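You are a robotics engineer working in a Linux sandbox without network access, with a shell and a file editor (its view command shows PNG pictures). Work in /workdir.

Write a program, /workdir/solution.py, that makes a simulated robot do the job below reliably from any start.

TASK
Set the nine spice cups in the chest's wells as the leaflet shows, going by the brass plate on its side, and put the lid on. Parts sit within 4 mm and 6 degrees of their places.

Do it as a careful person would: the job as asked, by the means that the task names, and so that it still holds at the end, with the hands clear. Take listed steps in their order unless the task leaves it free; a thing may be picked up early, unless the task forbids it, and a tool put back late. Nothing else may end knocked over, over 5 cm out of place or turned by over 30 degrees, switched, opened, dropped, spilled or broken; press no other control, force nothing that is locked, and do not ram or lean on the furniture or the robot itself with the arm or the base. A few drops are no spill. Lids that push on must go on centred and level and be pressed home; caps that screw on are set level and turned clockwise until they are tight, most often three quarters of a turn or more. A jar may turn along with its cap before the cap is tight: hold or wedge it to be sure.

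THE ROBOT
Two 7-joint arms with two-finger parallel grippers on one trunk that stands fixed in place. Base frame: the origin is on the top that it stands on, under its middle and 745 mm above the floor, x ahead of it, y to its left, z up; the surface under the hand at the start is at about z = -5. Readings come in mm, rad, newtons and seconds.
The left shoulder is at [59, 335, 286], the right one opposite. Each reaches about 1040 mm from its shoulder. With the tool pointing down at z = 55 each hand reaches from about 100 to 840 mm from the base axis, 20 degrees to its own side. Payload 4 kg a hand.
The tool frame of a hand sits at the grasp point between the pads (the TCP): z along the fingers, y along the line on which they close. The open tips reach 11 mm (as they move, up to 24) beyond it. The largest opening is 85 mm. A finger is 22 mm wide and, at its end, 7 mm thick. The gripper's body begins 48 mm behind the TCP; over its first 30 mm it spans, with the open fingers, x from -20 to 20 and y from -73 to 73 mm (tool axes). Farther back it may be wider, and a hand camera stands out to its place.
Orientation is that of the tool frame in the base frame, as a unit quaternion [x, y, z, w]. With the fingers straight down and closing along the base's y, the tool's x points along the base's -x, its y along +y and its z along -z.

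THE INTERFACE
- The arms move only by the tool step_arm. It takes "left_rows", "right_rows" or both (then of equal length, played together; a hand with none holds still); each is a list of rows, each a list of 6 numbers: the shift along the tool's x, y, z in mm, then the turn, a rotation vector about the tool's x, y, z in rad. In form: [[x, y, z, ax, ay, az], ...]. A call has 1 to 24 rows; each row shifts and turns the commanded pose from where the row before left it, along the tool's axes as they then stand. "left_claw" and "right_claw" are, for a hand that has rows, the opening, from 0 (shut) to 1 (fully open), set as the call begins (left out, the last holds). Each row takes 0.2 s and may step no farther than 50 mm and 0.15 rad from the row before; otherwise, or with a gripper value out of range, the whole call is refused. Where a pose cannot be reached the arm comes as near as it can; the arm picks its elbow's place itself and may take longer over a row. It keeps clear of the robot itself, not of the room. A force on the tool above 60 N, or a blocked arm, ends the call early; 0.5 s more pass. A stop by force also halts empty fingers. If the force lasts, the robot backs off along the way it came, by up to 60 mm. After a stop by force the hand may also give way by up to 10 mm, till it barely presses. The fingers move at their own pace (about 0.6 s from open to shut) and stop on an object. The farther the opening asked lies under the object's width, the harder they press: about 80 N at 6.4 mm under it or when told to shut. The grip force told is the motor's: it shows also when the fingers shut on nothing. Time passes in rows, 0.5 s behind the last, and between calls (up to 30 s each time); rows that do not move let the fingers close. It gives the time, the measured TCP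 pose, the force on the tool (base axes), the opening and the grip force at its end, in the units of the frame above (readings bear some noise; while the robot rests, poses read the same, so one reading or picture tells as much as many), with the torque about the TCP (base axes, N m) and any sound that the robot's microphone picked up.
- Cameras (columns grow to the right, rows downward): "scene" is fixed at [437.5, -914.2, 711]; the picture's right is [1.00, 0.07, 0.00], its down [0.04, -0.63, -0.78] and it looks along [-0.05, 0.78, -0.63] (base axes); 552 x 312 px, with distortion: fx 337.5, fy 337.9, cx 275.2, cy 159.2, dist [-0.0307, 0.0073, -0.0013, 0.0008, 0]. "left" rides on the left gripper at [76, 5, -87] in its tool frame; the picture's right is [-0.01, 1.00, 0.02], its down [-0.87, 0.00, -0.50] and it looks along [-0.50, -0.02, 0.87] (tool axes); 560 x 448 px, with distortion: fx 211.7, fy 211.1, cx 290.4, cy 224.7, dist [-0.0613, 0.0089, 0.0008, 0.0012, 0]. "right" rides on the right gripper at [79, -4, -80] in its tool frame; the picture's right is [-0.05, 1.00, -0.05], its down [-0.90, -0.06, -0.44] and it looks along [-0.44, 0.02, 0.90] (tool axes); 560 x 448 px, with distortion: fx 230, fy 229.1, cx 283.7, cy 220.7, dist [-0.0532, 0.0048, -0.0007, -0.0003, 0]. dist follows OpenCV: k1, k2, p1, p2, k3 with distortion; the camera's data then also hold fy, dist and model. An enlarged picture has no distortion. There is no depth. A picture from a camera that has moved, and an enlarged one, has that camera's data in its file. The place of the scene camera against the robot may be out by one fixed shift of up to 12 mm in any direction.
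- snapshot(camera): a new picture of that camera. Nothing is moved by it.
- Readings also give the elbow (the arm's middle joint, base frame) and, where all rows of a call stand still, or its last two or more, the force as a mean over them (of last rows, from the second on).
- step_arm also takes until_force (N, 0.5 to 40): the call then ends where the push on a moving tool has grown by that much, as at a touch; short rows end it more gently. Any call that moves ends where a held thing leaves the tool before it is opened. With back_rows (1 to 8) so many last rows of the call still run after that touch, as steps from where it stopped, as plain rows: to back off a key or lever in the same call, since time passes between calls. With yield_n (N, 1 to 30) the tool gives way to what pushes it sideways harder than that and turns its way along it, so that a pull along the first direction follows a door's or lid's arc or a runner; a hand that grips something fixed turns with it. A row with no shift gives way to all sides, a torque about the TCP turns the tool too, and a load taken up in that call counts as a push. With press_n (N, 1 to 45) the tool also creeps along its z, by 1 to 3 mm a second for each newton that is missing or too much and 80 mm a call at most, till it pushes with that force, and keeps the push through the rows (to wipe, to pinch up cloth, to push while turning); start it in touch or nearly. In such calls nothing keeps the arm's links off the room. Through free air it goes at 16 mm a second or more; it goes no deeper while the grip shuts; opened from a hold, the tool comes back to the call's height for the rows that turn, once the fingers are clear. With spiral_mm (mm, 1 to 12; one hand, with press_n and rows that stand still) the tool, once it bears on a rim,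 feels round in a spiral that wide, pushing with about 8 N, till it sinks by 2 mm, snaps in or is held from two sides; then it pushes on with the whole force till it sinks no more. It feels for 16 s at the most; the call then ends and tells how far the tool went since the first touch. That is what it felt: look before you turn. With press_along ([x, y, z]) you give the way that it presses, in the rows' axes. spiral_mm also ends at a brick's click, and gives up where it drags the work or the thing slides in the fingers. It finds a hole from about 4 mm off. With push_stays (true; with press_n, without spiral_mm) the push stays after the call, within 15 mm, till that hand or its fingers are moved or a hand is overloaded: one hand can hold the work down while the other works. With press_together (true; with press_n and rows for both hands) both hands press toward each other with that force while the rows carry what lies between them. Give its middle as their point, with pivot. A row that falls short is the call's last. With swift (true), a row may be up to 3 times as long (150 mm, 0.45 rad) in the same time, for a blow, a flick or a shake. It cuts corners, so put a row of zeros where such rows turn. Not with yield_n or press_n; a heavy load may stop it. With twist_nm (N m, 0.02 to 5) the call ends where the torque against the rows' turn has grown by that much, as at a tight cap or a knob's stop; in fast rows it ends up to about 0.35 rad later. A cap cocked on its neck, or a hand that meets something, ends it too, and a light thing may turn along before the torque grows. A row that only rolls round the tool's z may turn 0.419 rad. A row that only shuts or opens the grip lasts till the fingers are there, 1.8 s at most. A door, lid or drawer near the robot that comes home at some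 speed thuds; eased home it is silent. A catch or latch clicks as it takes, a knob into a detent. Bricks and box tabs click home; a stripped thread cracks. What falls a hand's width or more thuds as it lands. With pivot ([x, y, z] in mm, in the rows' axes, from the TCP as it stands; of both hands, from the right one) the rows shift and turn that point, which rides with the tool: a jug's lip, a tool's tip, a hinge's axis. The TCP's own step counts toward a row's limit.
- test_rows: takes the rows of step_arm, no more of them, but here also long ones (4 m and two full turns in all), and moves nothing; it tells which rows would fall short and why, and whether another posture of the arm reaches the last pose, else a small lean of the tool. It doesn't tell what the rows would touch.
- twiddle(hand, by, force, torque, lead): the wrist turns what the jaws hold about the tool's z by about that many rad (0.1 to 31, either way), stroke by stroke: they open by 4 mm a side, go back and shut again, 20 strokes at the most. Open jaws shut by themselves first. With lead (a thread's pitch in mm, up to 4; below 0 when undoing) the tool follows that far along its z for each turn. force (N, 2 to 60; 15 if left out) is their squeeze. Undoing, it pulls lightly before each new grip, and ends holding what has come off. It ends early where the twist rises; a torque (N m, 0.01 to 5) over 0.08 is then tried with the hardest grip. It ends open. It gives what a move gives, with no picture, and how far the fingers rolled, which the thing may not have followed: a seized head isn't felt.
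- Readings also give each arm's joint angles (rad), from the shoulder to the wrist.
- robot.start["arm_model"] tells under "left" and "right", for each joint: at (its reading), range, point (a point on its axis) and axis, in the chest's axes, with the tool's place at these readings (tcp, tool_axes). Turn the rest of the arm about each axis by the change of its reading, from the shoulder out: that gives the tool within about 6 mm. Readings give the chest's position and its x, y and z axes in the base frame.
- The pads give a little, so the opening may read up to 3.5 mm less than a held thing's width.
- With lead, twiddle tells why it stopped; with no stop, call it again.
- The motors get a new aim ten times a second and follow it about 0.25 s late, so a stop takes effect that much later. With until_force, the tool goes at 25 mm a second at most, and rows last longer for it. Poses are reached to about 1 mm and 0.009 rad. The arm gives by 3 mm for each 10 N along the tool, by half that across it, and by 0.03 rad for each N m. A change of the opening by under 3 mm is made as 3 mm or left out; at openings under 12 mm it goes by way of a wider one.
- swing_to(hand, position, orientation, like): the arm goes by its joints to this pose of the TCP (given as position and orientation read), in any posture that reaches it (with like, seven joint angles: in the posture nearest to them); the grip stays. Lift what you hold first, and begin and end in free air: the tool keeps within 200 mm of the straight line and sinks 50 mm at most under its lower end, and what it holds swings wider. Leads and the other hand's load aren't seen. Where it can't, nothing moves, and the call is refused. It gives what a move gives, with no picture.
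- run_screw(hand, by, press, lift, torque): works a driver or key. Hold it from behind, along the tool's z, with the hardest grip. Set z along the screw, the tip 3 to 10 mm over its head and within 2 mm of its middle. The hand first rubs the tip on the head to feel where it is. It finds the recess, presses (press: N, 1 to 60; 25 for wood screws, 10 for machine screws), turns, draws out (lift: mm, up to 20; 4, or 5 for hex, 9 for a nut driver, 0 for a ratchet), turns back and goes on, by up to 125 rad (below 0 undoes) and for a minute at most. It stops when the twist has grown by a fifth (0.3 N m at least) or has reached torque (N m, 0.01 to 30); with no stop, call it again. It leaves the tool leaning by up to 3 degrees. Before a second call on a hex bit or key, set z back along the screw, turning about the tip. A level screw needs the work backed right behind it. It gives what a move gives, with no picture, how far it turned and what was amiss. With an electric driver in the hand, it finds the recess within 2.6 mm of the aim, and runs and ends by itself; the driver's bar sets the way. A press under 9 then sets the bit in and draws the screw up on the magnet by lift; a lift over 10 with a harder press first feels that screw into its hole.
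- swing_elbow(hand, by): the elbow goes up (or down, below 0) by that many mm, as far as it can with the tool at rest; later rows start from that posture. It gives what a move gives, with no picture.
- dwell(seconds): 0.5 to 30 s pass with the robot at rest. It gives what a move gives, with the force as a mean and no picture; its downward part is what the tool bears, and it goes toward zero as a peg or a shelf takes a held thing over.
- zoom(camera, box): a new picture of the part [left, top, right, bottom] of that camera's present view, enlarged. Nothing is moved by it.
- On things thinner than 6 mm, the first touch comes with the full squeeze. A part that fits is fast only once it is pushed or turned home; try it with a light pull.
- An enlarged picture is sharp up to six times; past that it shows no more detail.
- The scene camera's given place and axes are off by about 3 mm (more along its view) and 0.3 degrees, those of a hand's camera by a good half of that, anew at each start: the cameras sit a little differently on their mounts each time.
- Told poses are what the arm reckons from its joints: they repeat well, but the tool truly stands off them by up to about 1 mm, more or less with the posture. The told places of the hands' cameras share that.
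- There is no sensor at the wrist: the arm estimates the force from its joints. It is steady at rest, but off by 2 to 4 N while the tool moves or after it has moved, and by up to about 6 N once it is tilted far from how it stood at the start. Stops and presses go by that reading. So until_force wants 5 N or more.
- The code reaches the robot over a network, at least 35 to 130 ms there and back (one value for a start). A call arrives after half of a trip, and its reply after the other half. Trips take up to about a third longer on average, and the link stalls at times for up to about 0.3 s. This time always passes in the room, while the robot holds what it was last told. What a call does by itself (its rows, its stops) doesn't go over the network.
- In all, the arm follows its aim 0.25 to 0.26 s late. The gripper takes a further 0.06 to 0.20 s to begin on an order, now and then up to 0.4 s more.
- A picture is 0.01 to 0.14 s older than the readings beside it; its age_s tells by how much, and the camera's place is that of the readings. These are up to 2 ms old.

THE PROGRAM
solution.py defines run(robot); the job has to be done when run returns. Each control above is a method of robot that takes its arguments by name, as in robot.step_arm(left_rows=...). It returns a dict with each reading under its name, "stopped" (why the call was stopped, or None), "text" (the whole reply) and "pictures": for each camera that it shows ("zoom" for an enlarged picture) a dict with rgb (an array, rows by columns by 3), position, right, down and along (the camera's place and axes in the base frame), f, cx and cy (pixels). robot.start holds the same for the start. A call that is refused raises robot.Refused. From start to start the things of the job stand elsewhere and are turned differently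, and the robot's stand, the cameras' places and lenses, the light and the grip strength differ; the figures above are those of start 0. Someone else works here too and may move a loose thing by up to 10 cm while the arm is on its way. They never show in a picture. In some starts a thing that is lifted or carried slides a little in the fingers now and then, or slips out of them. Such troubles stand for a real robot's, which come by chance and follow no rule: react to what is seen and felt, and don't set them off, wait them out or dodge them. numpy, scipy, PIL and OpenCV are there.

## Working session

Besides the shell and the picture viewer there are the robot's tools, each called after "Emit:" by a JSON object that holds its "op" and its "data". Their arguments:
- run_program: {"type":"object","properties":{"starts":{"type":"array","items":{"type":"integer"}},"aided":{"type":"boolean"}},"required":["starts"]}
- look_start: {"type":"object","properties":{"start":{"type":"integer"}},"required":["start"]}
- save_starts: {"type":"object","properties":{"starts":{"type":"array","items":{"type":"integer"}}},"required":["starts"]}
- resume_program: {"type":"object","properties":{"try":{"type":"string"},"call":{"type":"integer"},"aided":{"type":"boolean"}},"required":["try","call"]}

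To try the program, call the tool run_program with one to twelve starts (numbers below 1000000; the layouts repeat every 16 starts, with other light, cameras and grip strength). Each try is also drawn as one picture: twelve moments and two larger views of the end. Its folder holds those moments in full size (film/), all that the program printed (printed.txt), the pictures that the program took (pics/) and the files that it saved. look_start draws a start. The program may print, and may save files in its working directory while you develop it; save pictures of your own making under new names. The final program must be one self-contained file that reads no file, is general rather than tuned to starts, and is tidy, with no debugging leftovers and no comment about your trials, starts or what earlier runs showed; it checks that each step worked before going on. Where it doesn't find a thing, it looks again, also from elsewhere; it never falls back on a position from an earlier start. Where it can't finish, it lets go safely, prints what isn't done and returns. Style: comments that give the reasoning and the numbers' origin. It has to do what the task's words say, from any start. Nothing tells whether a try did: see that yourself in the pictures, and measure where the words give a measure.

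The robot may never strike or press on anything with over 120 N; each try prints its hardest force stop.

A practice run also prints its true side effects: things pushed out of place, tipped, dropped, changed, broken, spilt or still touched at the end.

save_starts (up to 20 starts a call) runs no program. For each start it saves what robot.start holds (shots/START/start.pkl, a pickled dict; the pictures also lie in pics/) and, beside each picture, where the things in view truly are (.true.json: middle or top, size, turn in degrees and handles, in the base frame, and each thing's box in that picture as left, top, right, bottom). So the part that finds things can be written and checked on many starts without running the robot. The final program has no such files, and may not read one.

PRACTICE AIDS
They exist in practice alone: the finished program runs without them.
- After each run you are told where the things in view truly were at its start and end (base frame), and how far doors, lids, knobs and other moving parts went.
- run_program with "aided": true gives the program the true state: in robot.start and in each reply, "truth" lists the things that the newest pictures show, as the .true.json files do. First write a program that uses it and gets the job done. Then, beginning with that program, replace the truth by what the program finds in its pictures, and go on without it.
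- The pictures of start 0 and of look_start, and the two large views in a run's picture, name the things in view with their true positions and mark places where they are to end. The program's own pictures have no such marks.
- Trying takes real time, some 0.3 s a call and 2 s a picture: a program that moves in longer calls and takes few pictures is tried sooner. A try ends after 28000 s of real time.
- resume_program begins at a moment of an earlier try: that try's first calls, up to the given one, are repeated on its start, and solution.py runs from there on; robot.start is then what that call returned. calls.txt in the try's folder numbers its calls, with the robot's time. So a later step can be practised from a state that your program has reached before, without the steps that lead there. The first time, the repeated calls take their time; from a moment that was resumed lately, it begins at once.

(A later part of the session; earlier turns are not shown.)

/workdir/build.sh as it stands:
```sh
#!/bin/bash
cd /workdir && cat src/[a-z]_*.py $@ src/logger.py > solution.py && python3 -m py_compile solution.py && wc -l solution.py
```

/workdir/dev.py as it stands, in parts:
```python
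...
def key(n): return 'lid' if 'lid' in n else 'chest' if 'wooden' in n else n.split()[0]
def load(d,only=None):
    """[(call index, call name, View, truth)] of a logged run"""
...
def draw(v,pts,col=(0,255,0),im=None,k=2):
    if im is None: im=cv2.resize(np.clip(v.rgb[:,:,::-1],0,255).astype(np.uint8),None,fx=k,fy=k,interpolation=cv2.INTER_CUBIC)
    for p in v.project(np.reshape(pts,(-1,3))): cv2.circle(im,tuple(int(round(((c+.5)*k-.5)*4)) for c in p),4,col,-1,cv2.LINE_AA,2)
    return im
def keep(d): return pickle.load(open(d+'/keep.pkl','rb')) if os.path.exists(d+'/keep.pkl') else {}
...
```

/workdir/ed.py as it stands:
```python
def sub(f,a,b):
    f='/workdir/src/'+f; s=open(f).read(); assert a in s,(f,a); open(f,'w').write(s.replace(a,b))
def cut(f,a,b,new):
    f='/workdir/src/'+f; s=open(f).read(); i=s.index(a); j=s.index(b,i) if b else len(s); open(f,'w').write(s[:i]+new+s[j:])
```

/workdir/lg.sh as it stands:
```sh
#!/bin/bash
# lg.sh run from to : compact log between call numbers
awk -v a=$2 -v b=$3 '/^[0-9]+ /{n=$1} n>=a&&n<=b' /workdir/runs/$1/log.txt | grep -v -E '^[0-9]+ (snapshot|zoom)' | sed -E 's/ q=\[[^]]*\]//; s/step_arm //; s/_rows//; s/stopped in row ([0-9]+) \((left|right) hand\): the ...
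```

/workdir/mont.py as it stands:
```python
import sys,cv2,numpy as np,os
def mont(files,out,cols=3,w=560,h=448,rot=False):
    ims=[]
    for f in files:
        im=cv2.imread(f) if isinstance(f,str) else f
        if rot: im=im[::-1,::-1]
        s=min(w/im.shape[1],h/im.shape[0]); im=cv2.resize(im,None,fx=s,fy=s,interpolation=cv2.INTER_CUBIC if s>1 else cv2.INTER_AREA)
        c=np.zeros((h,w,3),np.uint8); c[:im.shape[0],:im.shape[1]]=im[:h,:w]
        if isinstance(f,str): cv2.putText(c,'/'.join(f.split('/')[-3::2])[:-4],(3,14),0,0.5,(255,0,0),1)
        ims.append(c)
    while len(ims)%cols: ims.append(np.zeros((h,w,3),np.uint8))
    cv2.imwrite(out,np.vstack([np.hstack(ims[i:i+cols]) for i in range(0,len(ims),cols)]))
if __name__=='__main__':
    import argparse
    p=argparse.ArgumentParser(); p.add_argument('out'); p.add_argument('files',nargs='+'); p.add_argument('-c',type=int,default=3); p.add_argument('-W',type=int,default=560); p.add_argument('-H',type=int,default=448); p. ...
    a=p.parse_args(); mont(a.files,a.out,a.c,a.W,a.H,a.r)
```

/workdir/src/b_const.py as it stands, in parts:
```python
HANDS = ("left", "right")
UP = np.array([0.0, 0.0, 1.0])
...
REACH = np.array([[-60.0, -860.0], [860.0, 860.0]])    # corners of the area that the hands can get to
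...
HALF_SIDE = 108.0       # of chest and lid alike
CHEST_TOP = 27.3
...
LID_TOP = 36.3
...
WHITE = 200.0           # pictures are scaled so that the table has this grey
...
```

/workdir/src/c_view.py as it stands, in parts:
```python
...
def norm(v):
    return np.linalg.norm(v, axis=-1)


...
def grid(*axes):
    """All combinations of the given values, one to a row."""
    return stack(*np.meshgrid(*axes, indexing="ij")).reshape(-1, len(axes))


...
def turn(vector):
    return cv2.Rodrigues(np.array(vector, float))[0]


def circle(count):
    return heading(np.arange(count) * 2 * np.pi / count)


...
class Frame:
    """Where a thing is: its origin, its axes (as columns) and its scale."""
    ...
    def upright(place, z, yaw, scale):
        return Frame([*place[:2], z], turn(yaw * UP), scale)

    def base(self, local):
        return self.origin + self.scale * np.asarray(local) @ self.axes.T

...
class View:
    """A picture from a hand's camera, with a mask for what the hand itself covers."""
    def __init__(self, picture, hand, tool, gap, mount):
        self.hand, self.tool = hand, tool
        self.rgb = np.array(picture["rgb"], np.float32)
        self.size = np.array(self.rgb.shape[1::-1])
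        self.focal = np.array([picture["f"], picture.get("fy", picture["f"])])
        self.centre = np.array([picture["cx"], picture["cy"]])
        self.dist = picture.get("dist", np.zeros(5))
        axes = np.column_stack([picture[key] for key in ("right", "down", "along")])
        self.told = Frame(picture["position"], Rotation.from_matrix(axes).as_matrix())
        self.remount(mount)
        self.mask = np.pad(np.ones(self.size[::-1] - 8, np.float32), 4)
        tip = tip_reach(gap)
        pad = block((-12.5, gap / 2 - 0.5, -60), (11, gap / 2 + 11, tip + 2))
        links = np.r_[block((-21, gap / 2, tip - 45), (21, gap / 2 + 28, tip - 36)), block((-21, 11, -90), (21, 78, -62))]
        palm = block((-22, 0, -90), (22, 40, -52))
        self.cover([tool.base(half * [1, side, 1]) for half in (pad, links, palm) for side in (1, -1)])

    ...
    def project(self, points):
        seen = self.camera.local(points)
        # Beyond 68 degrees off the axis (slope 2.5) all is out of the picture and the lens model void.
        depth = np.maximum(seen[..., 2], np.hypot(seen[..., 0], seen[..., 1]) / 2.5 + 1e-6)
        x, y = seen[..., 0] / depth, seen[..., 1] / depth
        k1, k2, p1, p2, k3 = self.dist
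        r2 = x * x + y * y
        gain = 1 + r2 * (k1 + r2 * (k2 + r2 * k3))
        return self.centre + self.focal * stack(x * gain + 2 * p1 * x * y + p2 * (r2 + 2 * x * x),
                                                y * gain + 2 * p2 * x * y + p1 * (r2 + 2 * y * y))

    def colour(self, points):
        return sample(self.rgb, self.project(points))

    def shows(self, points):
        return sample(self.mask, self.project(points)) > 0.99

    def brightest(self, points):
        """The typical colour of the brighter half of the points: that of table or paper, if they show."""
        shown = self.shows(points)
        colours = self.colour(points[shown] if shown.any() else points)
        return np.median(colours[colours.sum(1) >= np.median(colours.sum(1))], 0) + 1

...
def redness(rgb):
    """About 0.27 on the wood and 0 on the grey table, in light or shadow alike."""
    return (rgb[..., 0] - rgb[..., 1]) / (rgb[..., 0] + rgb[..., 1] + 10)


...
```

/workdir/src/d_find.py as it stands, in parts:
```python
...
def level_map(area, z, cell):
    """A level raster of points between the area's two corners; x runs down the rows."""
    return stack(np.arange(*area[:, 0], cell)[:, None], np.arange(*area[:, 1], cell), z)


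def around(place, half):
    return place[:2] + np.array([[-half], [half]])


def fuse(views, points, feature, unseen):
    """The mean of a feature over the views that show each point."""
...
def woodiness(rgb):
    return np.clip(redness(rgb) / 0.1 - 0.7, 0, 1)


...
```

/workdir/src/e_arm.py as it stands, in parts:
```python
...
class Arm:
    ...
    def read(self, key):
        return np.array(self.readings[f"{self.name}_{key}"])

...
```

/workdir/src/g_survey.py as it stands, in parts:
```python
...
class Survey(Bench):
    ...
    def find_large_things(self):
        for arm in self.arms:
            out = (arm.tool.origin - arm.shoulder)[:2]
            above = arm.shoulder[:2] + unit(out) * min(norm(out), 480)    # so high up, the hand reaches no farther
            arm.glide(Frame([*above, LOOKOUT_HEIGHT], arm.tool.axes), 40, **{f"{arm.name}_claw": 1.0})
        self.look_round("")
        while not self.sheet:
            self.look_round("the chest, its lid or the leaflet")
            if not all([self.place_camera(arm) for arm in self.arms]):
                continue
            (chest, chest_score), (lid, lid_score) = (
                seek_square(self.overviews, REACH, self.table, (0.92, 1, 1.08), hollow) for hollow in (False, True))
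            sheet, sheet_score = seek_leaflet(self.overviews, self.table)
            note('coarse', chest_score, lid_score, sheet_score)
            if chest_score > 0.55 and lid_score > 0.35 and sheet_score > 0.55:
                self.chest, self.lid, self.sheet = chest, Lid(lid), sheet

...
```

Emit:
{"op": "run_program", "data": {"starts": [32,33], "aided": true}}

```text
start 32: the program ran to its end; ended at 592 s after 414 calls; force stops 0; side effects: none; picture: runs/017_start32/film.png
truly, at the start (base frame, mm): wooden spice chest middle [338.0, -205.0, 9.0], turned 64.0 degrees; yellow turmeric cup middle [265.0, 11.0, 16.0], turned -171.0 degrees; red chilli powder cup middle [337.0, 327.0, 16.0], turned 91.0 degrees; black mustard seed cup middle [91.0, 51.0, 16.0], turned -125.0 degrees; brown cumin cup middle [21.0, 162.0, 16.0], turned -131.0 degrees; white urad dal cup middle [272.0, 91.0, 16.0], turned 146.0 degrees; green cardamom cup middle [168.0, 163.0, 16.0], turned 150.0 degrees; orange masoor dal cup middle [371.0, 59.0, 16.0], turned 33.0 degrees; pink rock salt cup middle [397.0, 179.0, 16.0], turned -69.0 degrees; purple dried kokum cup middle [181.0, -43.0, 16.0], turned -113.0 degrees; spice chest lid middle [510.0, -435.0, 24.0], turned -161.0 degrees; leaflet middle [650.0, -5.0, 131.0], turned -56.0 degrees
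truly, at the end (base frame, mm): wooden spice chest middle [316.0, -159.0, 9.0], turned 71.0 degrees; yellow turmeric cup middle [315.0, -160.0, 21.0], turned 170.0 degrees; red chilli powder cup middle [256.0, -140.0, 21.0], turned 97.0 degrees; black mustard seed cup middle [295.0, -219.0, 21.0], turned 158.0 degrees; brown cumin cup middle [374.0, -180.0, 21.0], turned 166.0 degrees; white urad dal cup middle [236.0, -199.0, 21.0], turned 154.0 degrees; green cardamom cup middle [335.0, -101.0, 21.0], turned 147.0 degrees; orange masoor dal cup middle [276.0, -81.0, 21.0], turned 39.0 degrees; pink rock salt cup middle [354.0, -239.0, 21.0], turned -20.0 degrees; purple dried kokum cup middle [394.0, -121.0, 21.0], turned -53.0 degrees; spice chest lid middle [316.0, -160.0, 44.0], turned 161.0 degrees
survey t=100.5 chest [-1.   0.2 -0.4] yaw -0.1 cups [0.9 0.5 0.1 0.2 0.6 0.7 0.8 1.3 1.1]
Trouble with cup 4: the chest is no longer where it stood.
Trouble with cup 9: the chest is no longer where it stood.
Trouble with cup 9: the fingers did not close on it.
The nine cups are in their wells and the lid is on.

start 33: the program ran to its end; ended at 72 s after 27 calls; force stops 0; side effects: none; picture: runs/017_start33/film.png
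truly, at the start (base frame, mm): wooden spice chest middle [274.0, 234.0, 14.0], turned -75.0 degrees; yellow turmeric cup middle [89.0, 445.0, 21.0], turned -94.0 degrees; red chilli powder cup middle [380.0, 501.0, 21.0], turned 136.0 degrees; black mustard seed cup middle [333.0, 719.0, 21.0], turned -76.0 degrees; brown cumin cup middle [473.0, 609.0, 21.0], turned -128.0 degrees; white urad dal cup middle [226.0, 457.0, 21.0], turned -97.0 degrees; green cardamom cup middle [458.0, 518.0, 21.0], turned -86.0 degrees; orange masoor dal cup middle [452.0, 421.0, 21.0], turned -157.0 degrees; pink rock salt cup middle [330.0, 440.0, 21.0], turned -172.0 degrees; purple dried kokum cup middle [141.0, 629.0, 21.0], turned -128.0 degrees; spice chest lid middle [215.0, -106.0, 30.0], turned -54.0 degrees; leaflet middle [588.0, 226.0, 133.0], turned -96.0 degrees
truly, at the end (base frame, mm): wooden spice chest middle [274.0, 234.0, 14.0], turned -75.0 degrees; yellow turmeric cup middle [89.0, 445.0, 21.0], turned -94.0 degrees; red chilli powder cup middle [380.0, 501.0, 21.0], turned 136.0 degrees; black mustard seed cup middle [333.0, 719.0, 21.0], turned -76.0 degrees; brown cumin cup middle [473.0, 609.0, 21.0], turned -128.0 degrees; white urad dal cup middle [226.0, 457.0, 21.0], turned -97.0 degrees; green cardamom cup middle [458.0, 518.0, 21.0], turned -86.0 degrees; orange masoor dal cup middle [452.0, 421.0, 21.0], turned -157.0 degrees; pink rock salt cup middle [330.0, 440.0, 21.0], turned -172.0 degrees; purple dried kokum cup middle [141.0, 629.0, 21.0], turned -128.0 degrees; spice chest lid middle [215.0, -106.0, 30.0], turned -54.0 degrees; leaflet middle [588.0, 226.0, 133.0], turned -96.0 degrees
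Stopped: the chest, its lid or the leaflet could not be found.
Not done: 9 of the cups are not in their wells, and the lid is not on.
```

```bash
cd /workdir && grep '^#' runs/017_start33/log.txt; n=$(grep -B3 'did not close' runs/017_start32/log.txt | grep -oE '^[0-9]+' | tail -1); ./lg.sh 017_start32 $((n-7)) $((n+10))
```

```text
# pads [2.637, -0.54, -1.113] 0.945
# pads [0.197, 0.777, 0.372] 0.983
# coarse 0.542 0.395 0.809
# pads [2.49, -0.398, -0.903] 0.953
# pads [0.157, 0.683, 0.407] 0.915
# coarse 0.553 0.331 0.823
# pads [2.28, -0.377, -0.554] 0.943
# pads [0.167, 0.717, 0.299] 0.923
# coarse 0.573 0.319 0.828
# pads [2.228, -0.411, -0.503] 0.922
# pads [0.156, 0.737, 0.297] 0.934
# coarse 0.6 0.298 0.826
# pads [2.356, -0.364, -0.569] 0.885
# pads [0.24, 0.696, 0.304] 0.933
# coarse 0.571 0.296 0.835
347 {left: 5} t=515.2 p=[180.7,-43.2,104.1] F=[1.9,-0.7,1.5] g=57.0/0.1
348 {left: 1,left_claw: 0.76} t=516.4 p=[180.1,-42.3,103.9] F=[2.0,0.1,0.5] g=64.4/0.0
# hover [[181.6,-42.8,-3.6] yaw 0.0 lean 0.0] [1.03,0.14,0.06] 0.95
#    err purple [0.6,-0.8,0.7] yaw  tilt 0.0
351 {left: 2} t=517.8 p=[181.1,-44.0,74.8] F=[1.7,0.2,1.0] g=64.4/0.1
      > purple [192.0,39.0,16.0] yaw -113.0 tilt 0
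352 {left: 2,uf: 7.0} t=519.8 p=[181.6,-42.6,39.3] F=[0.4,0.2,0.3] g=64.4/0.1
      > purple [192.0,42.0,16.0] yaw -113.0 tilt 0
353 {left: 1,left_claw: 0.51} t=521.0 p=[181.5,-42.6,39.4] F=[1.0,0.1,0.4] g=43.0/0.1
354 {left: 1,left_claw: 0.71} t=522.0 p=[181.5,-42.6,39.4] F=[0.9,0.2,0.4] g=60.5/0.4
# SETBACK the fingers did not close on it
355 {left: 5} t=523.7 p=[182.0,-41.7,126.3] F=[0.9,0.3,-1.6] g=60.5/0.1
356 {left: 3} t=525.1 p=[158.3,-51.6,233.3] F=[2.0,0.4,-0.1] g=60.5/0.0
358 {left: 3} t=526.5 p=[168.3,30.0,273.8] F=[1.1,-0.3,-0.8] g=60.5/0.1
# inspect [191.56,41.17,36.52] [190.75,41.45,-3.53] 0.88
# mouth 0.98 2.03 -0.99
# colour [0.04]
# plan [5.78,5.34] right [190.75,41.45,39.3,4.05,0.0] [393.99,-121.57,45.04,5.10,0.0]
361 {left: 17} t=531.2 p=[332.3,231.0,300.0] F=[-0.1,-0.9,0.0] g=60.5/0.1
362 {right: 16} t=535.2 p=[191.4,41.9,102.9] F=[-1.2,-1.5,-2.0] g=56.7/0.2
363 swing_elbow {hand: right,by: 80} t=536.4 p=[191.2,42.1,104.1] F=[0.6,-1.9,-0.8] g=56.7/0.1 !! right hand out of reach,approached as far as the arm can: row 1
364 {right: 1,right_claw: 0.76} t=537.6 p=[191.3,42.1,104.2] F=[0.6,-1.9,-0.7] g=64.8/0.0
```

```bash
cd /workdir && cat > tmp/t.py <<'E'
from dev import *
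d='runs/017_start33'
L=load(d); T=L[-1][3]
ims=[]
for i,n,v,_ in L[:4]:
    ims.append(np.vstack([np.clip(v.rgb[:,:,::-1],0,255).astype(np.uint8),cv2.cvtColor((woodiness(v.rgb)*255).astype(np.uint8),cv2.COLOR_GRAY2BGR)]))
cv2.imwrite('tmp/a.png',cv2.resize(np.hstack(ims),None,fx=.7,fy=.7,interpolation=cv2.INTER_AREA))
for d in sorted(glob.glob('runs/*/log.txt')):
    s=re.findall(r'# coarse (.*)',open(d).read())
    if s: print(d[5:-8],s[0],end=' | ')
E
python3 - < tmp/t.py; ls shots | tr '\n' ' '
```

```text
008_start10 0.792 0.522 0.735 | 008_start11 0.792 0.645 0.852 | 009_start10 0.789 0.528 0.737 | 009_start11 0.79 0.642 0.855 | 009_start12 0.753 0.554 0.787 | 009_start13 0.934 0.646 0.828 | 010_start10 0.801 0.541 0.727 | 010_start11 0.808 0.676 0.85 | 010_start12 0.762 0.557 0.775 | 010_start13 0.938 0.662 0.821 | 011_start14 0.9 0.652 0.686 | 011_start15 0.77 0.383 0.812 | 011_start16 0.638 0.655 0.835 | 012_start18 0.633 0.115 0.776 | 012_start19 0.7 0.587 0.752 | 012_start21 0.593 0.414 0.741 | 012_start22 0.831 0.459 0.827 | 012_start23 0.825 0.6 0.808 | 012_start24 0.806 0.433 0.822 | 013_start22 0.832 0.462 0.827 | 013_start24 0.81 0.433 0.822 | 014_start24 0.814 0.439 0.821 | 014_start25 0.859 0.693 0.804 | 014_start26 0.855 0.598 0.738 | 014_start28 0.833 0.628 0.787 | 016_start24 0.809 0.435 0.822 | 016_start26 0.853 0.6 0.737 | 017_start32 0.651 0.6 0.811 | 017_start33 0.542 0.395 0.809 | 0 1 10 11 12 13 14 15 2 3 4 5 6 7 8 9 
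```

View /workdir/tmp/a.png

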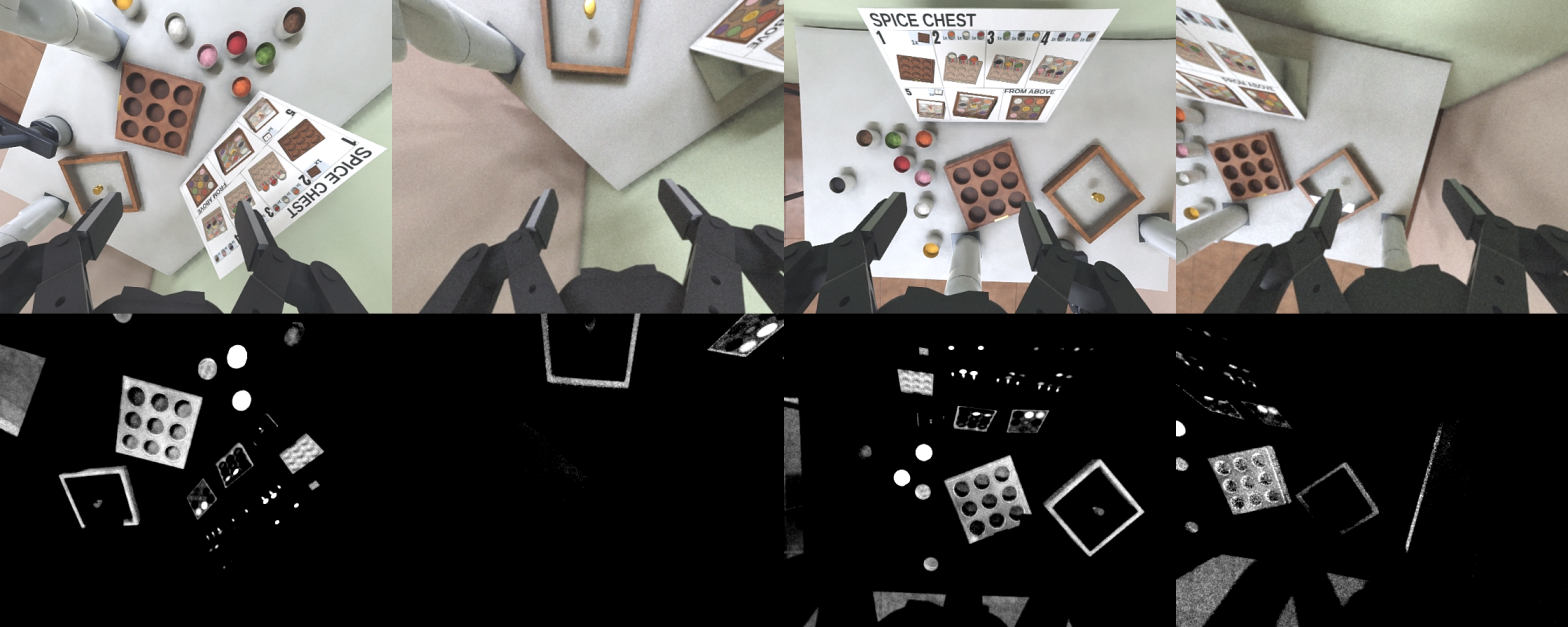

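Emit:
{"op": "save_starts", "data": {"starts": [200,201,202,203,204,205,206,207,208,209,210,211,212,213,214,215,216,217,218,219]}}

```text
shots/200: start.pkl, pics/000_scene.true.json, pics/000_right.true.json, pics/000_left.true.json
shots/201: start.pkl, pics/000_scene.true.json, pics/000_right.true.json, pics/000_left.true.json
shots/202: start.pkl, pics/000_scene.true.json, pics/000_right.true.json, pics/000_left.true.json
shots/203: start.pkl, pics/000_scene.true.json, pics/000_right.true.json, pics/000_left.true.json
shots/204: start.pkl, pics/000_scene.true.json, pics/000_right.true.json, pics/000_left.true.json
shots/205: start.pkl, pics/000_scene.true.json, pics/000_right.true.json, pics/000_left.true.json
shots/206: start.pkl, pics/000_scene.true.json, pics/000_right.true.json, pics/000_left.true.json
shots/207: start.pkl, pics/000_scene.true.json, pics/000_right.true.json, pics/000_left.true.json
shots/208: start.pkl, pics/000_scene.true.json, pics/000_right.true.json, pics/000_left.true.json
shots/209: start.pkl, pics/000_scene.true.json, pics/000_right.true.json, pics/000_left.true.json
shots/210: start.pkl, pics/000_scene.true.json, pics/000_right.true.json, pics/000_left.true.json
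shots/211: start.pkl, pics/000_scene.true.json, pics/000_right.true.json, pics/000_left.true.json
shots/212: start.pkl, pics/000_scene.true.json, pics/000_right.true.json, pics/000_left.true.json
shots/213: start.pkl, pics/000_scene.true.json, pics/000_right.true.json, pics/000_left.true.json
shots/214: start.pkl, pics/000_scene.true.json, pics/000_right.true.json, pics/000_left.true.json
shots/215: start.pkl, pics/000_scene.true.json, pics/000_right.true.json, pics/000_left.true.json
shots/216: start.pkl, pics/000_scene.true.json, pics/000_right.true.json, pics/000_left.true.json
shots/217: start.pkl, pics/000_scene.true.json, pics/000_right.true.json, pics/000_left.true.json
shots/218: start.pkl, pics/000_scene.true.json, pics/000_right.true.json, pics/000_left.true.json
shots/219: start.pkl, pics/000_scene.true.json, pics/000_right.true.json, pics/000_left.true.json
```

Emit:
{"op": "save_starts", "data": {"starts": [220,221,222,223,224,225,226,227,228,229,230,231,232,233,234,235,236,237,238,239]}}

```text
shots/220: start.pkl, pics/000_scene.true.json, pics/000_right.true.json, pics/000_left.true.json
shots/221: start.pkl, pics/000_scene.true.json, pics/000_right.true.json, pics/000_left.true.json
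shots/222: start.pkl, pics/000_scene.true.json, pics/000_right.true.json, pics/000_left.true.json
shots/223: start.pkl, pics/000_scene.true.json, pics/000_right.true.json, pics/000_left.true.json
shots/224: start.pkl, pics/000_scene.true.json, pics/000_right.true.json, pics/000_left.true.json
shots/225: start.pkl, pics/000_scene.true.json, pics/000_right.true.json, pics/000_left.true.json
shots/226: start.pkl, pics/000_scene.true.json, pics/000_right.true.json, pics/000_left.true.json
shots/227: start.pkl, pics/000_scene.true.json, pics/000_right.true.json, pics/000_left.true.json
shots/228: start.pkl, pics/000_scene.true.json, pics/000_right.true.json, pics/000_left.true.json
shots/229: start.pkl, pics/000_scene.true.json, pics/000_right.true.json, pics/000_left.true.json
shots/230: start.pkl, pics/000_scene.true.json, pics/000_right.true.json, pics/000_left.true.json
shots/231: start.pkl, pics/000_scene.true.json, pics/000_right.true.json, pics/000_left.true.json
shots/232: start.pkl, pics/000_scene.true.json, pics/000_right.true.json, pics/000_left.true.json
shots/233: start.pkl, pics/000_scene.true.json, pics/000_right.true.json, pics/000_left.true.json
shots/234: start.pkl, pics/000_scene.true.json, pics/000_right.true.json, pics/000_left.true.json
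shots/235: start.pkl, pics/000_scene.true.json, pics/000_right.true.json, pics/000_left.true.json
shots/236: start.pkl, pics/000_scene.true.json, pics/000_right.true.json, pics/000_left.true.json
shots/237: start.pkl, pics/000_scene.true.json, pics/000_right.true.json, pics/000_left.true.json
shots/238: start.pkl, pics/000_scene.true.json, pics/000_right.true.json, pics/000_left.true.json
shots/239: start.pkl, pics/000_scene.true.json, pics/000_right.true.json, pics/000_left.true.json
```

Emit:
{"op": "save_starts", "data": {"starts": [240,241,242,243,244,245,246,247,248,249,250,251,252,253,254,255,256,257,258,33]}}

```text
shots/240: start.pkl, pics/000_scene.true.json, pics/000_right.true.json, pics/000_left.true.json
shots/241: start.pkl, pics/000_scene.true.json, pics/000_right.true.json, pics/000_left.true.json
shots/242: start.pkl, pics/000_scene.true.json, pics/000_right.true.json, pics/000_left.true.json
shots/243: start.pkl, pics/000_scene.true.json, pics/000_right.true.json, pics/000_left.true.json
shots/244: start.pkl, pics/000_scene.true.json, pics/000_right.true.json, pics/000_left.true.json
shots/245: start.pkl, pics/000_scene.true.json, pics/000_right.true.json, pics/000_left.true.json
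shots/246: start.pkl, pics/000_scene.true.json, pics/000_right.true.json, pics/000_left.true.json
shots/247: start.pkl, pics/000_scene.true.json, pics/000_right.true.json, pics/000_left.true.json
shots/248: start.pkl, pics/000_scene.true.json, pics/000_right.true.json, pics/000_left.true.json
shots/249: start.pkl, pics/000_scene.true.json, pics/000_right.true.json, pics/000_left.true.json
shots/250: start.pkl, pics/000_scene.true.json, pics/000_right.true.json, pics/000_left.true.json
shots/251: start.pkl, pics/000_scene.true.json, pics/000_right.true.json, pics/000_left.true.json
shots/252: start.pkl, pics/000_scene.true.json, pics/000_right.true.json, pics/000_left.true.json
shots/253: start.pkl, pics/000_scene.true.json, pics/000_right.true.json, pics/000_left.true.json
shots/254: start.pkl, pics/000_scene.true.json, pics/000_right.true.json, pics/000_left.true.json
shots/255: start.pkl, pics/000_scene.true.json, pics/000_right.true.json, pics/000_left.true.json
shots/256: start.pkl, pics/000_scene.true.json, pics/000_right.true.json, pics/000_left.true.json
shots/257: start.pkl, pics/000_scene.true.json, pics/000_right.true.json, pics/000_left.true.json
shots/258: start.pkl, pics/000_scene.true.json, pics/000_right.true.json, pics/000_left.true.json
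shots/33: start.pkl, pics/000_scene.true.json, pics/000_right.true.json, pics/000_left.true.json
```

```bash
cd /workdir && cat > cams.py <<'E'
from dev import *
def cams(s):
    st=pickle.load(open(f'shots/{s}/start.pkl','rb')); import json
    T={}
    for c in ('scene','left','right'):
        j=json.load(open(f'shots/{s}/pics/000_{c}.true.json')); j=j if isinstance(j,list) else j.get('things',j)
        T.update({key(t['name']):t for t in j})
    for h in HANDS:
        v=View(st['pictures'][h],h,Frame(st[h+'_position'],Rotation.from_quat(st[h+'_orientation']).as_matrix()),85,np.zeros(6))
        w=v.brightest(grid(np.arange(120,560,15),np.arange(-560,660,15),[0])); v.rgb*=WHITE/w
        red=np.nan
        if 'chest' in T:
            t=T['chest']; f=Frame.upright(t['centre'],t['foot_top_z'][0],np.radians(t['yaw']),t['size'][0]/216)
            p=f.base(grid([-96,-32,32,96],[-96,-32,32,96],[CHEST_TOP])[:,None]+2*circle(6)).reshape(-1,3); p=p[v.shows(p)]
            if len(p)>20: red=np.median(redness(v.colour(p)))
        # blur from the pads' edges: 10-90 width proxy = step / max slope
        g=v.rgb.mean(2); edge=(cv2.dilate(1-v.mask,np.ones((3,3)))>0); edge[:20]=edge[-20:]=0; edge[:,:20]=edge[:,-20:]=0
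        gy,gx=np.gradient(g); m=np.hypot(gx,gy); rng=cv2.dilate(g,np.ones((7,7)))-cv2.erode(g,np.ones((7,7)))
        sel=edge&(m==cv2.dilate(m,np.ones((1,7))))&(rng>70)
        yield s,h,red,v.grain,np.median(rng[sel]/m[sel]),w
if __name__=='__main__':
    R=[r for s in sorted(map(int,os.listdir('shots'))) for r in cams(s)]
    for name,f in (('red',lambda r:r[2]),('grain',lambda r:r[3]),('blur',lambda r:r[4]),('white',lambda r:r[5].mean()),('cast',lambda r:r[5][0]/r[5][2])):
        Q=sorted([r for r in R if np.isfinite(f(r))],key=f); print(name,len(Q),np.percentile([f(r) for r in Q],[0,10,50,90,100]))
        print('   low',*[f'{r[0]}{r[1][0]}:{f(r):.2f}' for r in Q[:10]]); print('   high',*[f'{r[0]}{r[1][0]}:{f(r):.2f}' for r in Q[-10:]])
E
python3 cams.py
```

```text
red 143 [0.06 0.15 0.17 0.2  0.22]
   low 2r:0.06 227r:0.13 208l:0.14 239l:0.14 3r:0.14 200r:0.14 217r:0.14 234r:0.14 208r:0.15 239r:0.15
   high 241l:0.20 246l:0.21 13r:0.21 222r:0.21 254l:0.21 229l:0.21 254r:0.21 249l:0.21 251l:0.21 222l:0.22
grain 152 [0.72 0.93 1.31 1.89 2.26]
   low 257l:0.72 5l:0.77 207r:0.78 206l:0.82 214r:0.83 208l:0.84 233l:0.90 209l:0.91 251l:0.91 202l:0.92
   high 200r:2.00 209r:2.01 226r:2.05 6r:2.05 213l:2.06 10r:2.08 33r:2.12 249r:2.15 10l:2.22 216r:2.26
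blur 152 [1.92 2.03 2.27 2.73 3.04]
   low 237r:1.92 225l:1.94 227l:1.95 4l:1.95 219l:1.95 239r:1.97 211r:1.98 220l:1.98 203l:1.98 1r:1.99
   high 232l:2.84 228r:2.84 6r:2.88 234l:2.88 232r:2.89 208l:2.90 216l:2.92 223l:2.96 236r:3.03 230l:3.04
white 152 [112.93 140.67 170.41 198.01 232.3 ]
   low 2r:112.93 242r:127.74 10l:129.48 249r:131.15 241l:131.27 226r:133.11 241r:134.19 14l:134.62 212r:135.90 203r:136.55
   high 250r:204.96 0l:208.69 253l:212.24 206l:214.06 239r:214.26 247l:215.07 257l:216.81 204l:217.84 13l:231.25 215l:232.30
cast 152 [0.97 1.03 1.13 1.24 1.55]
   low 13l:0.97 33l:0.98 257r:0.99 7l:1.00 206r:1.00 236r:1.01 244l:1.01 215l:1.01 237l:1.02 231l:1.02
   high 225r:1.27 256r:1.27 216l:1.27 15r:1.28 222r:1.28 8r:1.28 212r:1.29 11r:1.34 11l:1.37 2r:1.55
```

```bash
cd /workdir && cat > ov.py <<'E'
from dev import *
import dev
def overviews():
    seen={}
    for d in sorted(glob.glob('runs/*/keep.pkl')): seen[d.split('_start')[1]]=d[:-9]
    for d in seen.values():
        log=pickle.load(open(d+'/log.pkl','rb'))
        idx=[i for i,(n,kw,r) in enumerate(log) if n=='snapshot'][:4]
        T={}
        for n,kw,r in log[::-1]:
            if isinstance(r,dict): T.update({key(t['name']):t for t in r.get('truth',[])})
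        if 'lid' not in T: continue
        yield d,[v for i,n,v,_ in load(d,(0,idx[-1])) if n=='snapshot'],T
E
cat > tmp/t.py <<'E'
from ov import *
ramps=[(0.07,0.17),(0.05,0.12),(0.04,0.10)]
def scores(views,wf,hollow,c):
    cell=4.0; points=level_map(REACH,-5+LID_TOP/2,cell); wood=fuse(views,points,wf,0.35)
    offsets = level_map(around(np.zeros(2), 58 * cell) + [[0], [1]], 0, cell); best=-np.ones(wood.shape)
    for yaw, scale in itertools.product(np.radians(np.arange(0, 90, 3)), (0.92,1,1.08)):
        out = abs(offsets @ turn(yaw * UP)).max(-1) / scale
        zones=((abs(out - 101) < 10, 1), (abs(out - 50) < 28, -1), (abs(out - 133) < 9, -1)) if hollow else ((out < HALF_SIDE, 1), (abs(out - 122) < 11, -1))
        kernel = sum(sign * zone / zone.sum() for zone, sign in zones)
        best=np.maximum(best,cv2.filter2D(wood, -1, kernel, borderType=cv2.BORDER_REPLICATE))
    dd=norm(points[...,:2]-c[:2]); return best[dd<20].max(),best[dd>80].max()
R=[]
for d,views,T in overviews():
    r=[[scores(views,lambda rgb:np.clip((redness(rgb)-a)/(b-a),0,1),h,np.array(T[k]['centre'])) for h,k in ((False,'chest'),(True,'lid'))] for a,b in ramps]
    R.append(r); print(d[5:],' | '.join(' '.join('%.2f/%.2f'%x for x in y) for y in r))
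E
python3 - < tmp/t.py
```

```text
010_start10 0.81/0.37 0.54/0.16 | 0.91/0.42 0.71/0.21 | 0.92/0.41 0.75/0.21
010_start11 0.81/0.28 0.66/0.17 | 0.95/0.42 0.80/0.20 | 0.96/0.44 0.84/0.21
010_start12 0.76/0.37 0.56/0.16 | 0.89/0.48 0.78/0.22 | 0.92/0.47 0.83/0.23
010_start13 0.94/0.43 0.66/0.19 | 0.97/0.47 0.79/0.22 | 0.96/0.50 0.83/0.23
011_start14 0.90/0.42 0.65/0.20 | 0.96/0.59 0.77/0.23 | 0.96/0.57 0.81/0.24
011_start15 0.76/0.33 0.38/0.14 | 0.88/0.42 0.51/0.17 | 0.89/0.42 0.54/0.19
011_start16 0.64/0.34 0.66/0.18 | 0.88/0.53 0.81/0.20 | 0.91/0.54 0.86/0.19
012_start18 0.63/0.31 0.09/0.12 | 0.87/0.37 0.29/0.18 | 0.91/0.37 0.33/0.19
012_start19 0.70/0.39 0.60/0.18 | 0.92/0.41 0.74/0.20 | 0.96/0.43 0.80/0.20
012_start21 0.60/0.26 0.41/0.11 | 0.87/0.37 0.52/0.14 | 0.91/0.36 0.55/0.15
013_start22 0.83/0.40 0.46/0.14 | 0.94/0.47 0.70/0.20 | 0.94/0.44 0.76/0.21
012_start23 0.83/0.35 0.60/0.16 | 0.91/0.42 0.72/0.20 | 0.91/0.41 0.75/0.21
016_start24 0.81/0.33 0.38/0.14 | 0.91/0.38 0.53/0.17 | 0.93/0.45 0.57/0.18
014_start25 0.86/0.39 0.70/0.19 | 0.96/0.51 0.84/0.23 | 0.96/0.51 0.88/0.23
016_start26 0.85/0.38 0.60/0.18 | 0.93/0.45 0.70/0.20 | 0.92/0.43 0.73/0.20
014_start28 0.83/0.38 0.62/0.19 | 0.91/0.40 0.80/0.23 | 0.93/0.41 0.84/0.24
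017_start32 0.65/0.35 0.60/0.16 | 0.88/0.59 0.80/0.22 | 0.91/0.58 0.84/0.23
017_start33 0.53/0.25 0.39/0.15 | 0.83/0.37 0.62/0.21 | 0.89/0.39 0.69/0.22
```

```bash
cd /workdir && python3 - <<'E'
from ed import *
sub('d_find.py','return np.clip(redness(rgb) / 0.1 - 0.7, 0, 1)','return np.clip((redness(rgb) - 0.04) / 0.06, 0, 1)')
sub('c_view.py','"""About 0.27 on the wood and 0 on the grey table, in light or shadow alike."""','"""0.12 to 0.25 on the wood, by the camera, and 0 on the grey table, in light or shadow alike."""')
sub('g_survey.py','chest_score > 0.55 and','chest_score > 0.65 and')
E
cat > tmp/t.py <<'E'
from dev import *
rows=[]
for d in ('runs/012_start18','runs/011_start15','runs/012_start21'):
    L=load(d,(0,22)); ims=[]
    for i,n,v,_ in L[:4]:
        im=np.clip(v.rgb[:,:,::-1],0,255).astype(np.uint8).copy()
        ims.append(cv2.resize(draw(v,grid(np.arange(120,560,45),np.arange(-560,660,45),[0]),k=1),None,fx=.7,fy=.7,interpolation=cv2.INTER_AREA))
    rows.append(np.hstack(ims))
cv2.imwrite('tmp/a.png',np.vstack(rows))
E
python3 - < tmp/t.py
```

```text
(no output)
```

View /workdir/tmp/a.png

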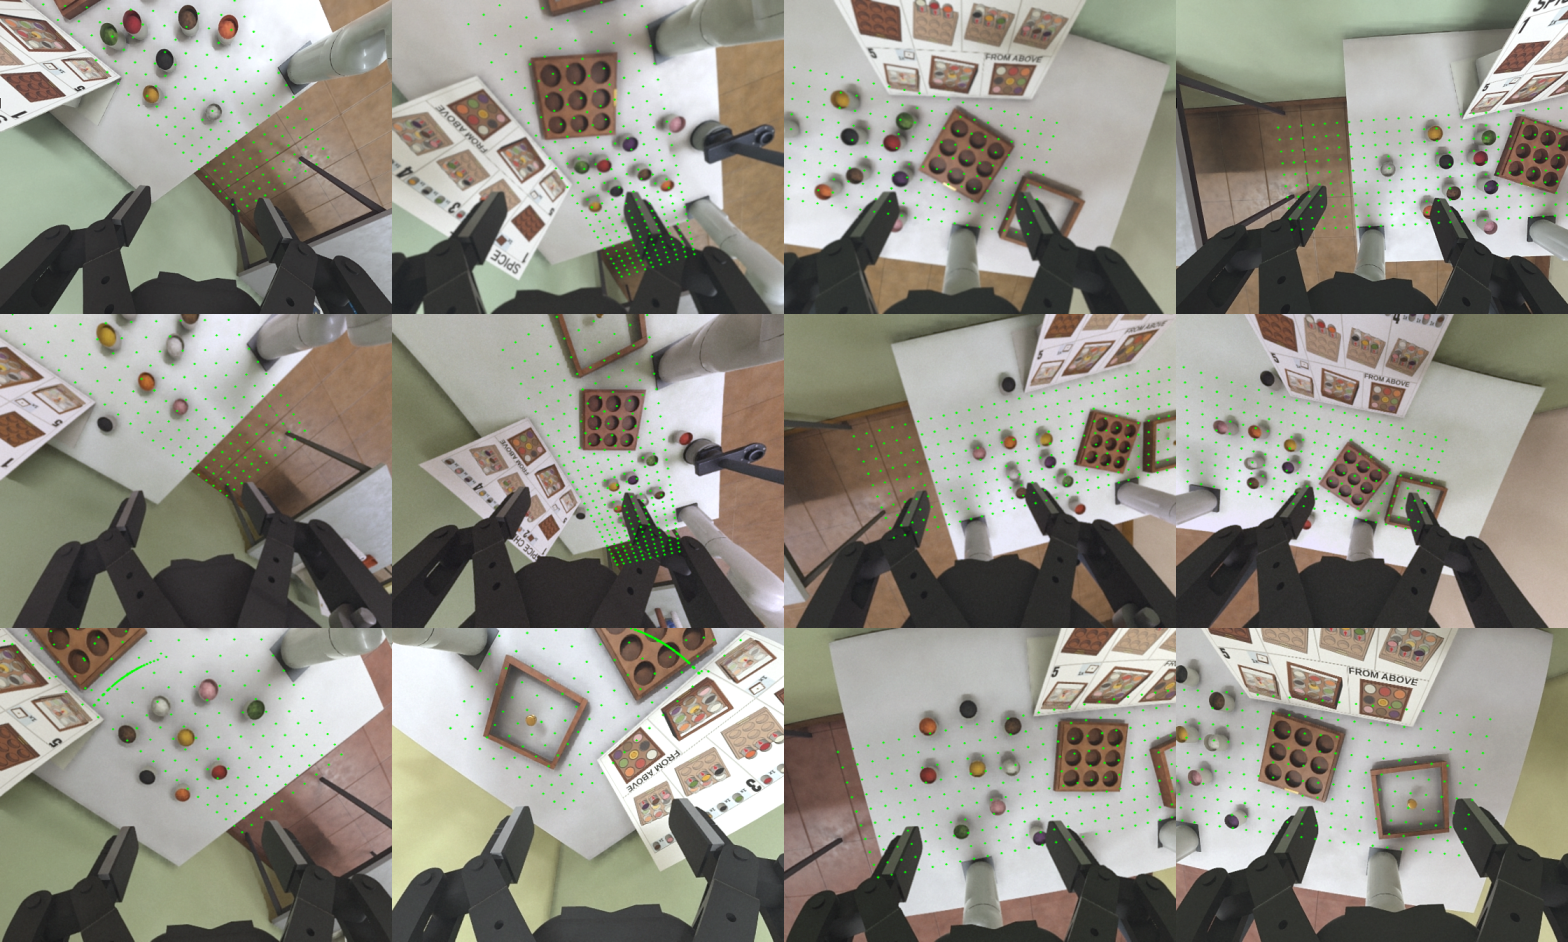

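```bash
cd /workdir && cat > tmp/t.py <<'E'
from dev import *
R=[]
S=[(s,pickle.load(open(f'shots/{s}/start.pkl','rb'))) for s in os.listdir('shots')]+[(21,pickle.load(open('runs/012_start21/log.pkl','rb'))[0][2])]
for s,st in S:
    for h in HANDS:
        p=st['pictures'][h]; k1,k2,p1,p2,k3=p['dist']; r=np.linspace(0,2.5,251); rd=r*(1+k1*r**2+k2*r**4+k3*r**6); corner=np.hypot(280,224)/p['f']
        R.append((int(s),h,p['model'],p['f'],k1,k2,corner,rd.max(),r[rd.argmax()],rd[-1],r[np.argmax(rd>corner)]))
print(set(r[2] for r in R)); A=np.array([r[3:] for r in R]); np.set_printoptions(precision=3); print('f k1 k2 corner rdmax rmax rd(2.5) rcorner'); print(np.percentile(A,[0,10,50,90,100],axis=0))
for r in sorted(R,key=lambda r:r[9]-r[6])[:8]: print(r[:2],np.array(r[3:]))
print((A[:,6]<A[:,3]).mean())
E
python3 - < tmp/t.py
```

```text
{'radial'}
f k1 k2 corner rdmax rmax rd(2.5) rcorner
[[180.7    -0.062  -0.027   1.218   1.251   1.64   -0.019   1.46 ]
 [189.73   -0.053  -0.009   1.45    1.588   2.073   1.448   1.55 ]
 [216.3    -0.024   0.006   1.658   2.64    2.5     2.64    1.69 ]
 [247.34    0.007   0.021   1.89    3.859   2.5     3.859   1.88 ]
 [294.4     0.017   0.029   1.984   4.512   2.5     4.512   1.98 ]]
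(246, 'left') [269.3     0.012  -0.027   1.332   1.381   1.7     0.083   1.49 ]
(1, 'left') [294.4    -0.033  -0.021   1.218   1.251   1.64   -0.019   1.46 ]
(2, 'right') [249.3     0.017  -0.02    1.438   1.517   1.84    0.782   1.57 ]
(21, 'left') [258.4    -0.01   -0.016   1.388   1.435   1.82    0.759   1.6  ]
(218, 'left') [264.     -0.027  -0.013   1.358   1.388   1.82    0.76    1.64 ]
(5, 'right') [284.4    -0.053  -0.01    1.261   1.304   1.78    0.705   1.55 ]
(21, 'right') [267.9    -0.026  -0.013   1.338   1.411   1.84    0.85    1.55 ]
(250, 'left') [247.4    -0.015  -0.012   1.449   1.493   1.92    1.064   1.7  ]
0.11688311688311688
```

```bash
cd /workdir && python3 - <<'E'
from ed import *
sub('c_view.py','''        self.dist = picture.get("dist", np.zeros(5))
''','''        k1, k2, *self.skew, k3 = picture.get("dist", np.zeros(5))
        self.bulge = [k3, k2, k1, 1]
        # The lens model holds out to the picture's corners. Past the slope where it peaks, it would fold back.
        self.field = max(np.arange(1, 2.6, 0.05), key=lambda slope: slope * np.polyval(self.bulge, slope ** 2))
''')
cut('c_view.py','''        # Beyond 68 degrees''','''        return self.centre + self.focal''','''        depth = np.maximum(seen[..., 2], np.hypot(seen[..., 0], seen[..., 1]) / self.field + 1e-6)
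        x, y = seen[..., 0] / depth, seen[..., 1] / depth
        r2, (p1, p2) = x * x + y * y, self.skew
        gain = np.polyval(self.bulge, r2)
''')
E
python3 cams.py | head -3; ./build.sh
```

```text
red 143 [0.13 0.15 0.17 0.2  0.22]
   low 227r:0.13 208l:0.14 239l:0.14 3r:0.14 200r:0.14 217r:0.14 234r:0.14 208r:0.15 239r:0.15 33r:0.15
   high 241l:0.20 246l:0.21 13r:0.21 222r:0.21 254l:0.21 229l:0.21 254r:0.21 249l:0.21 251l:0.21 222l:0.22
1588 solution.py
```

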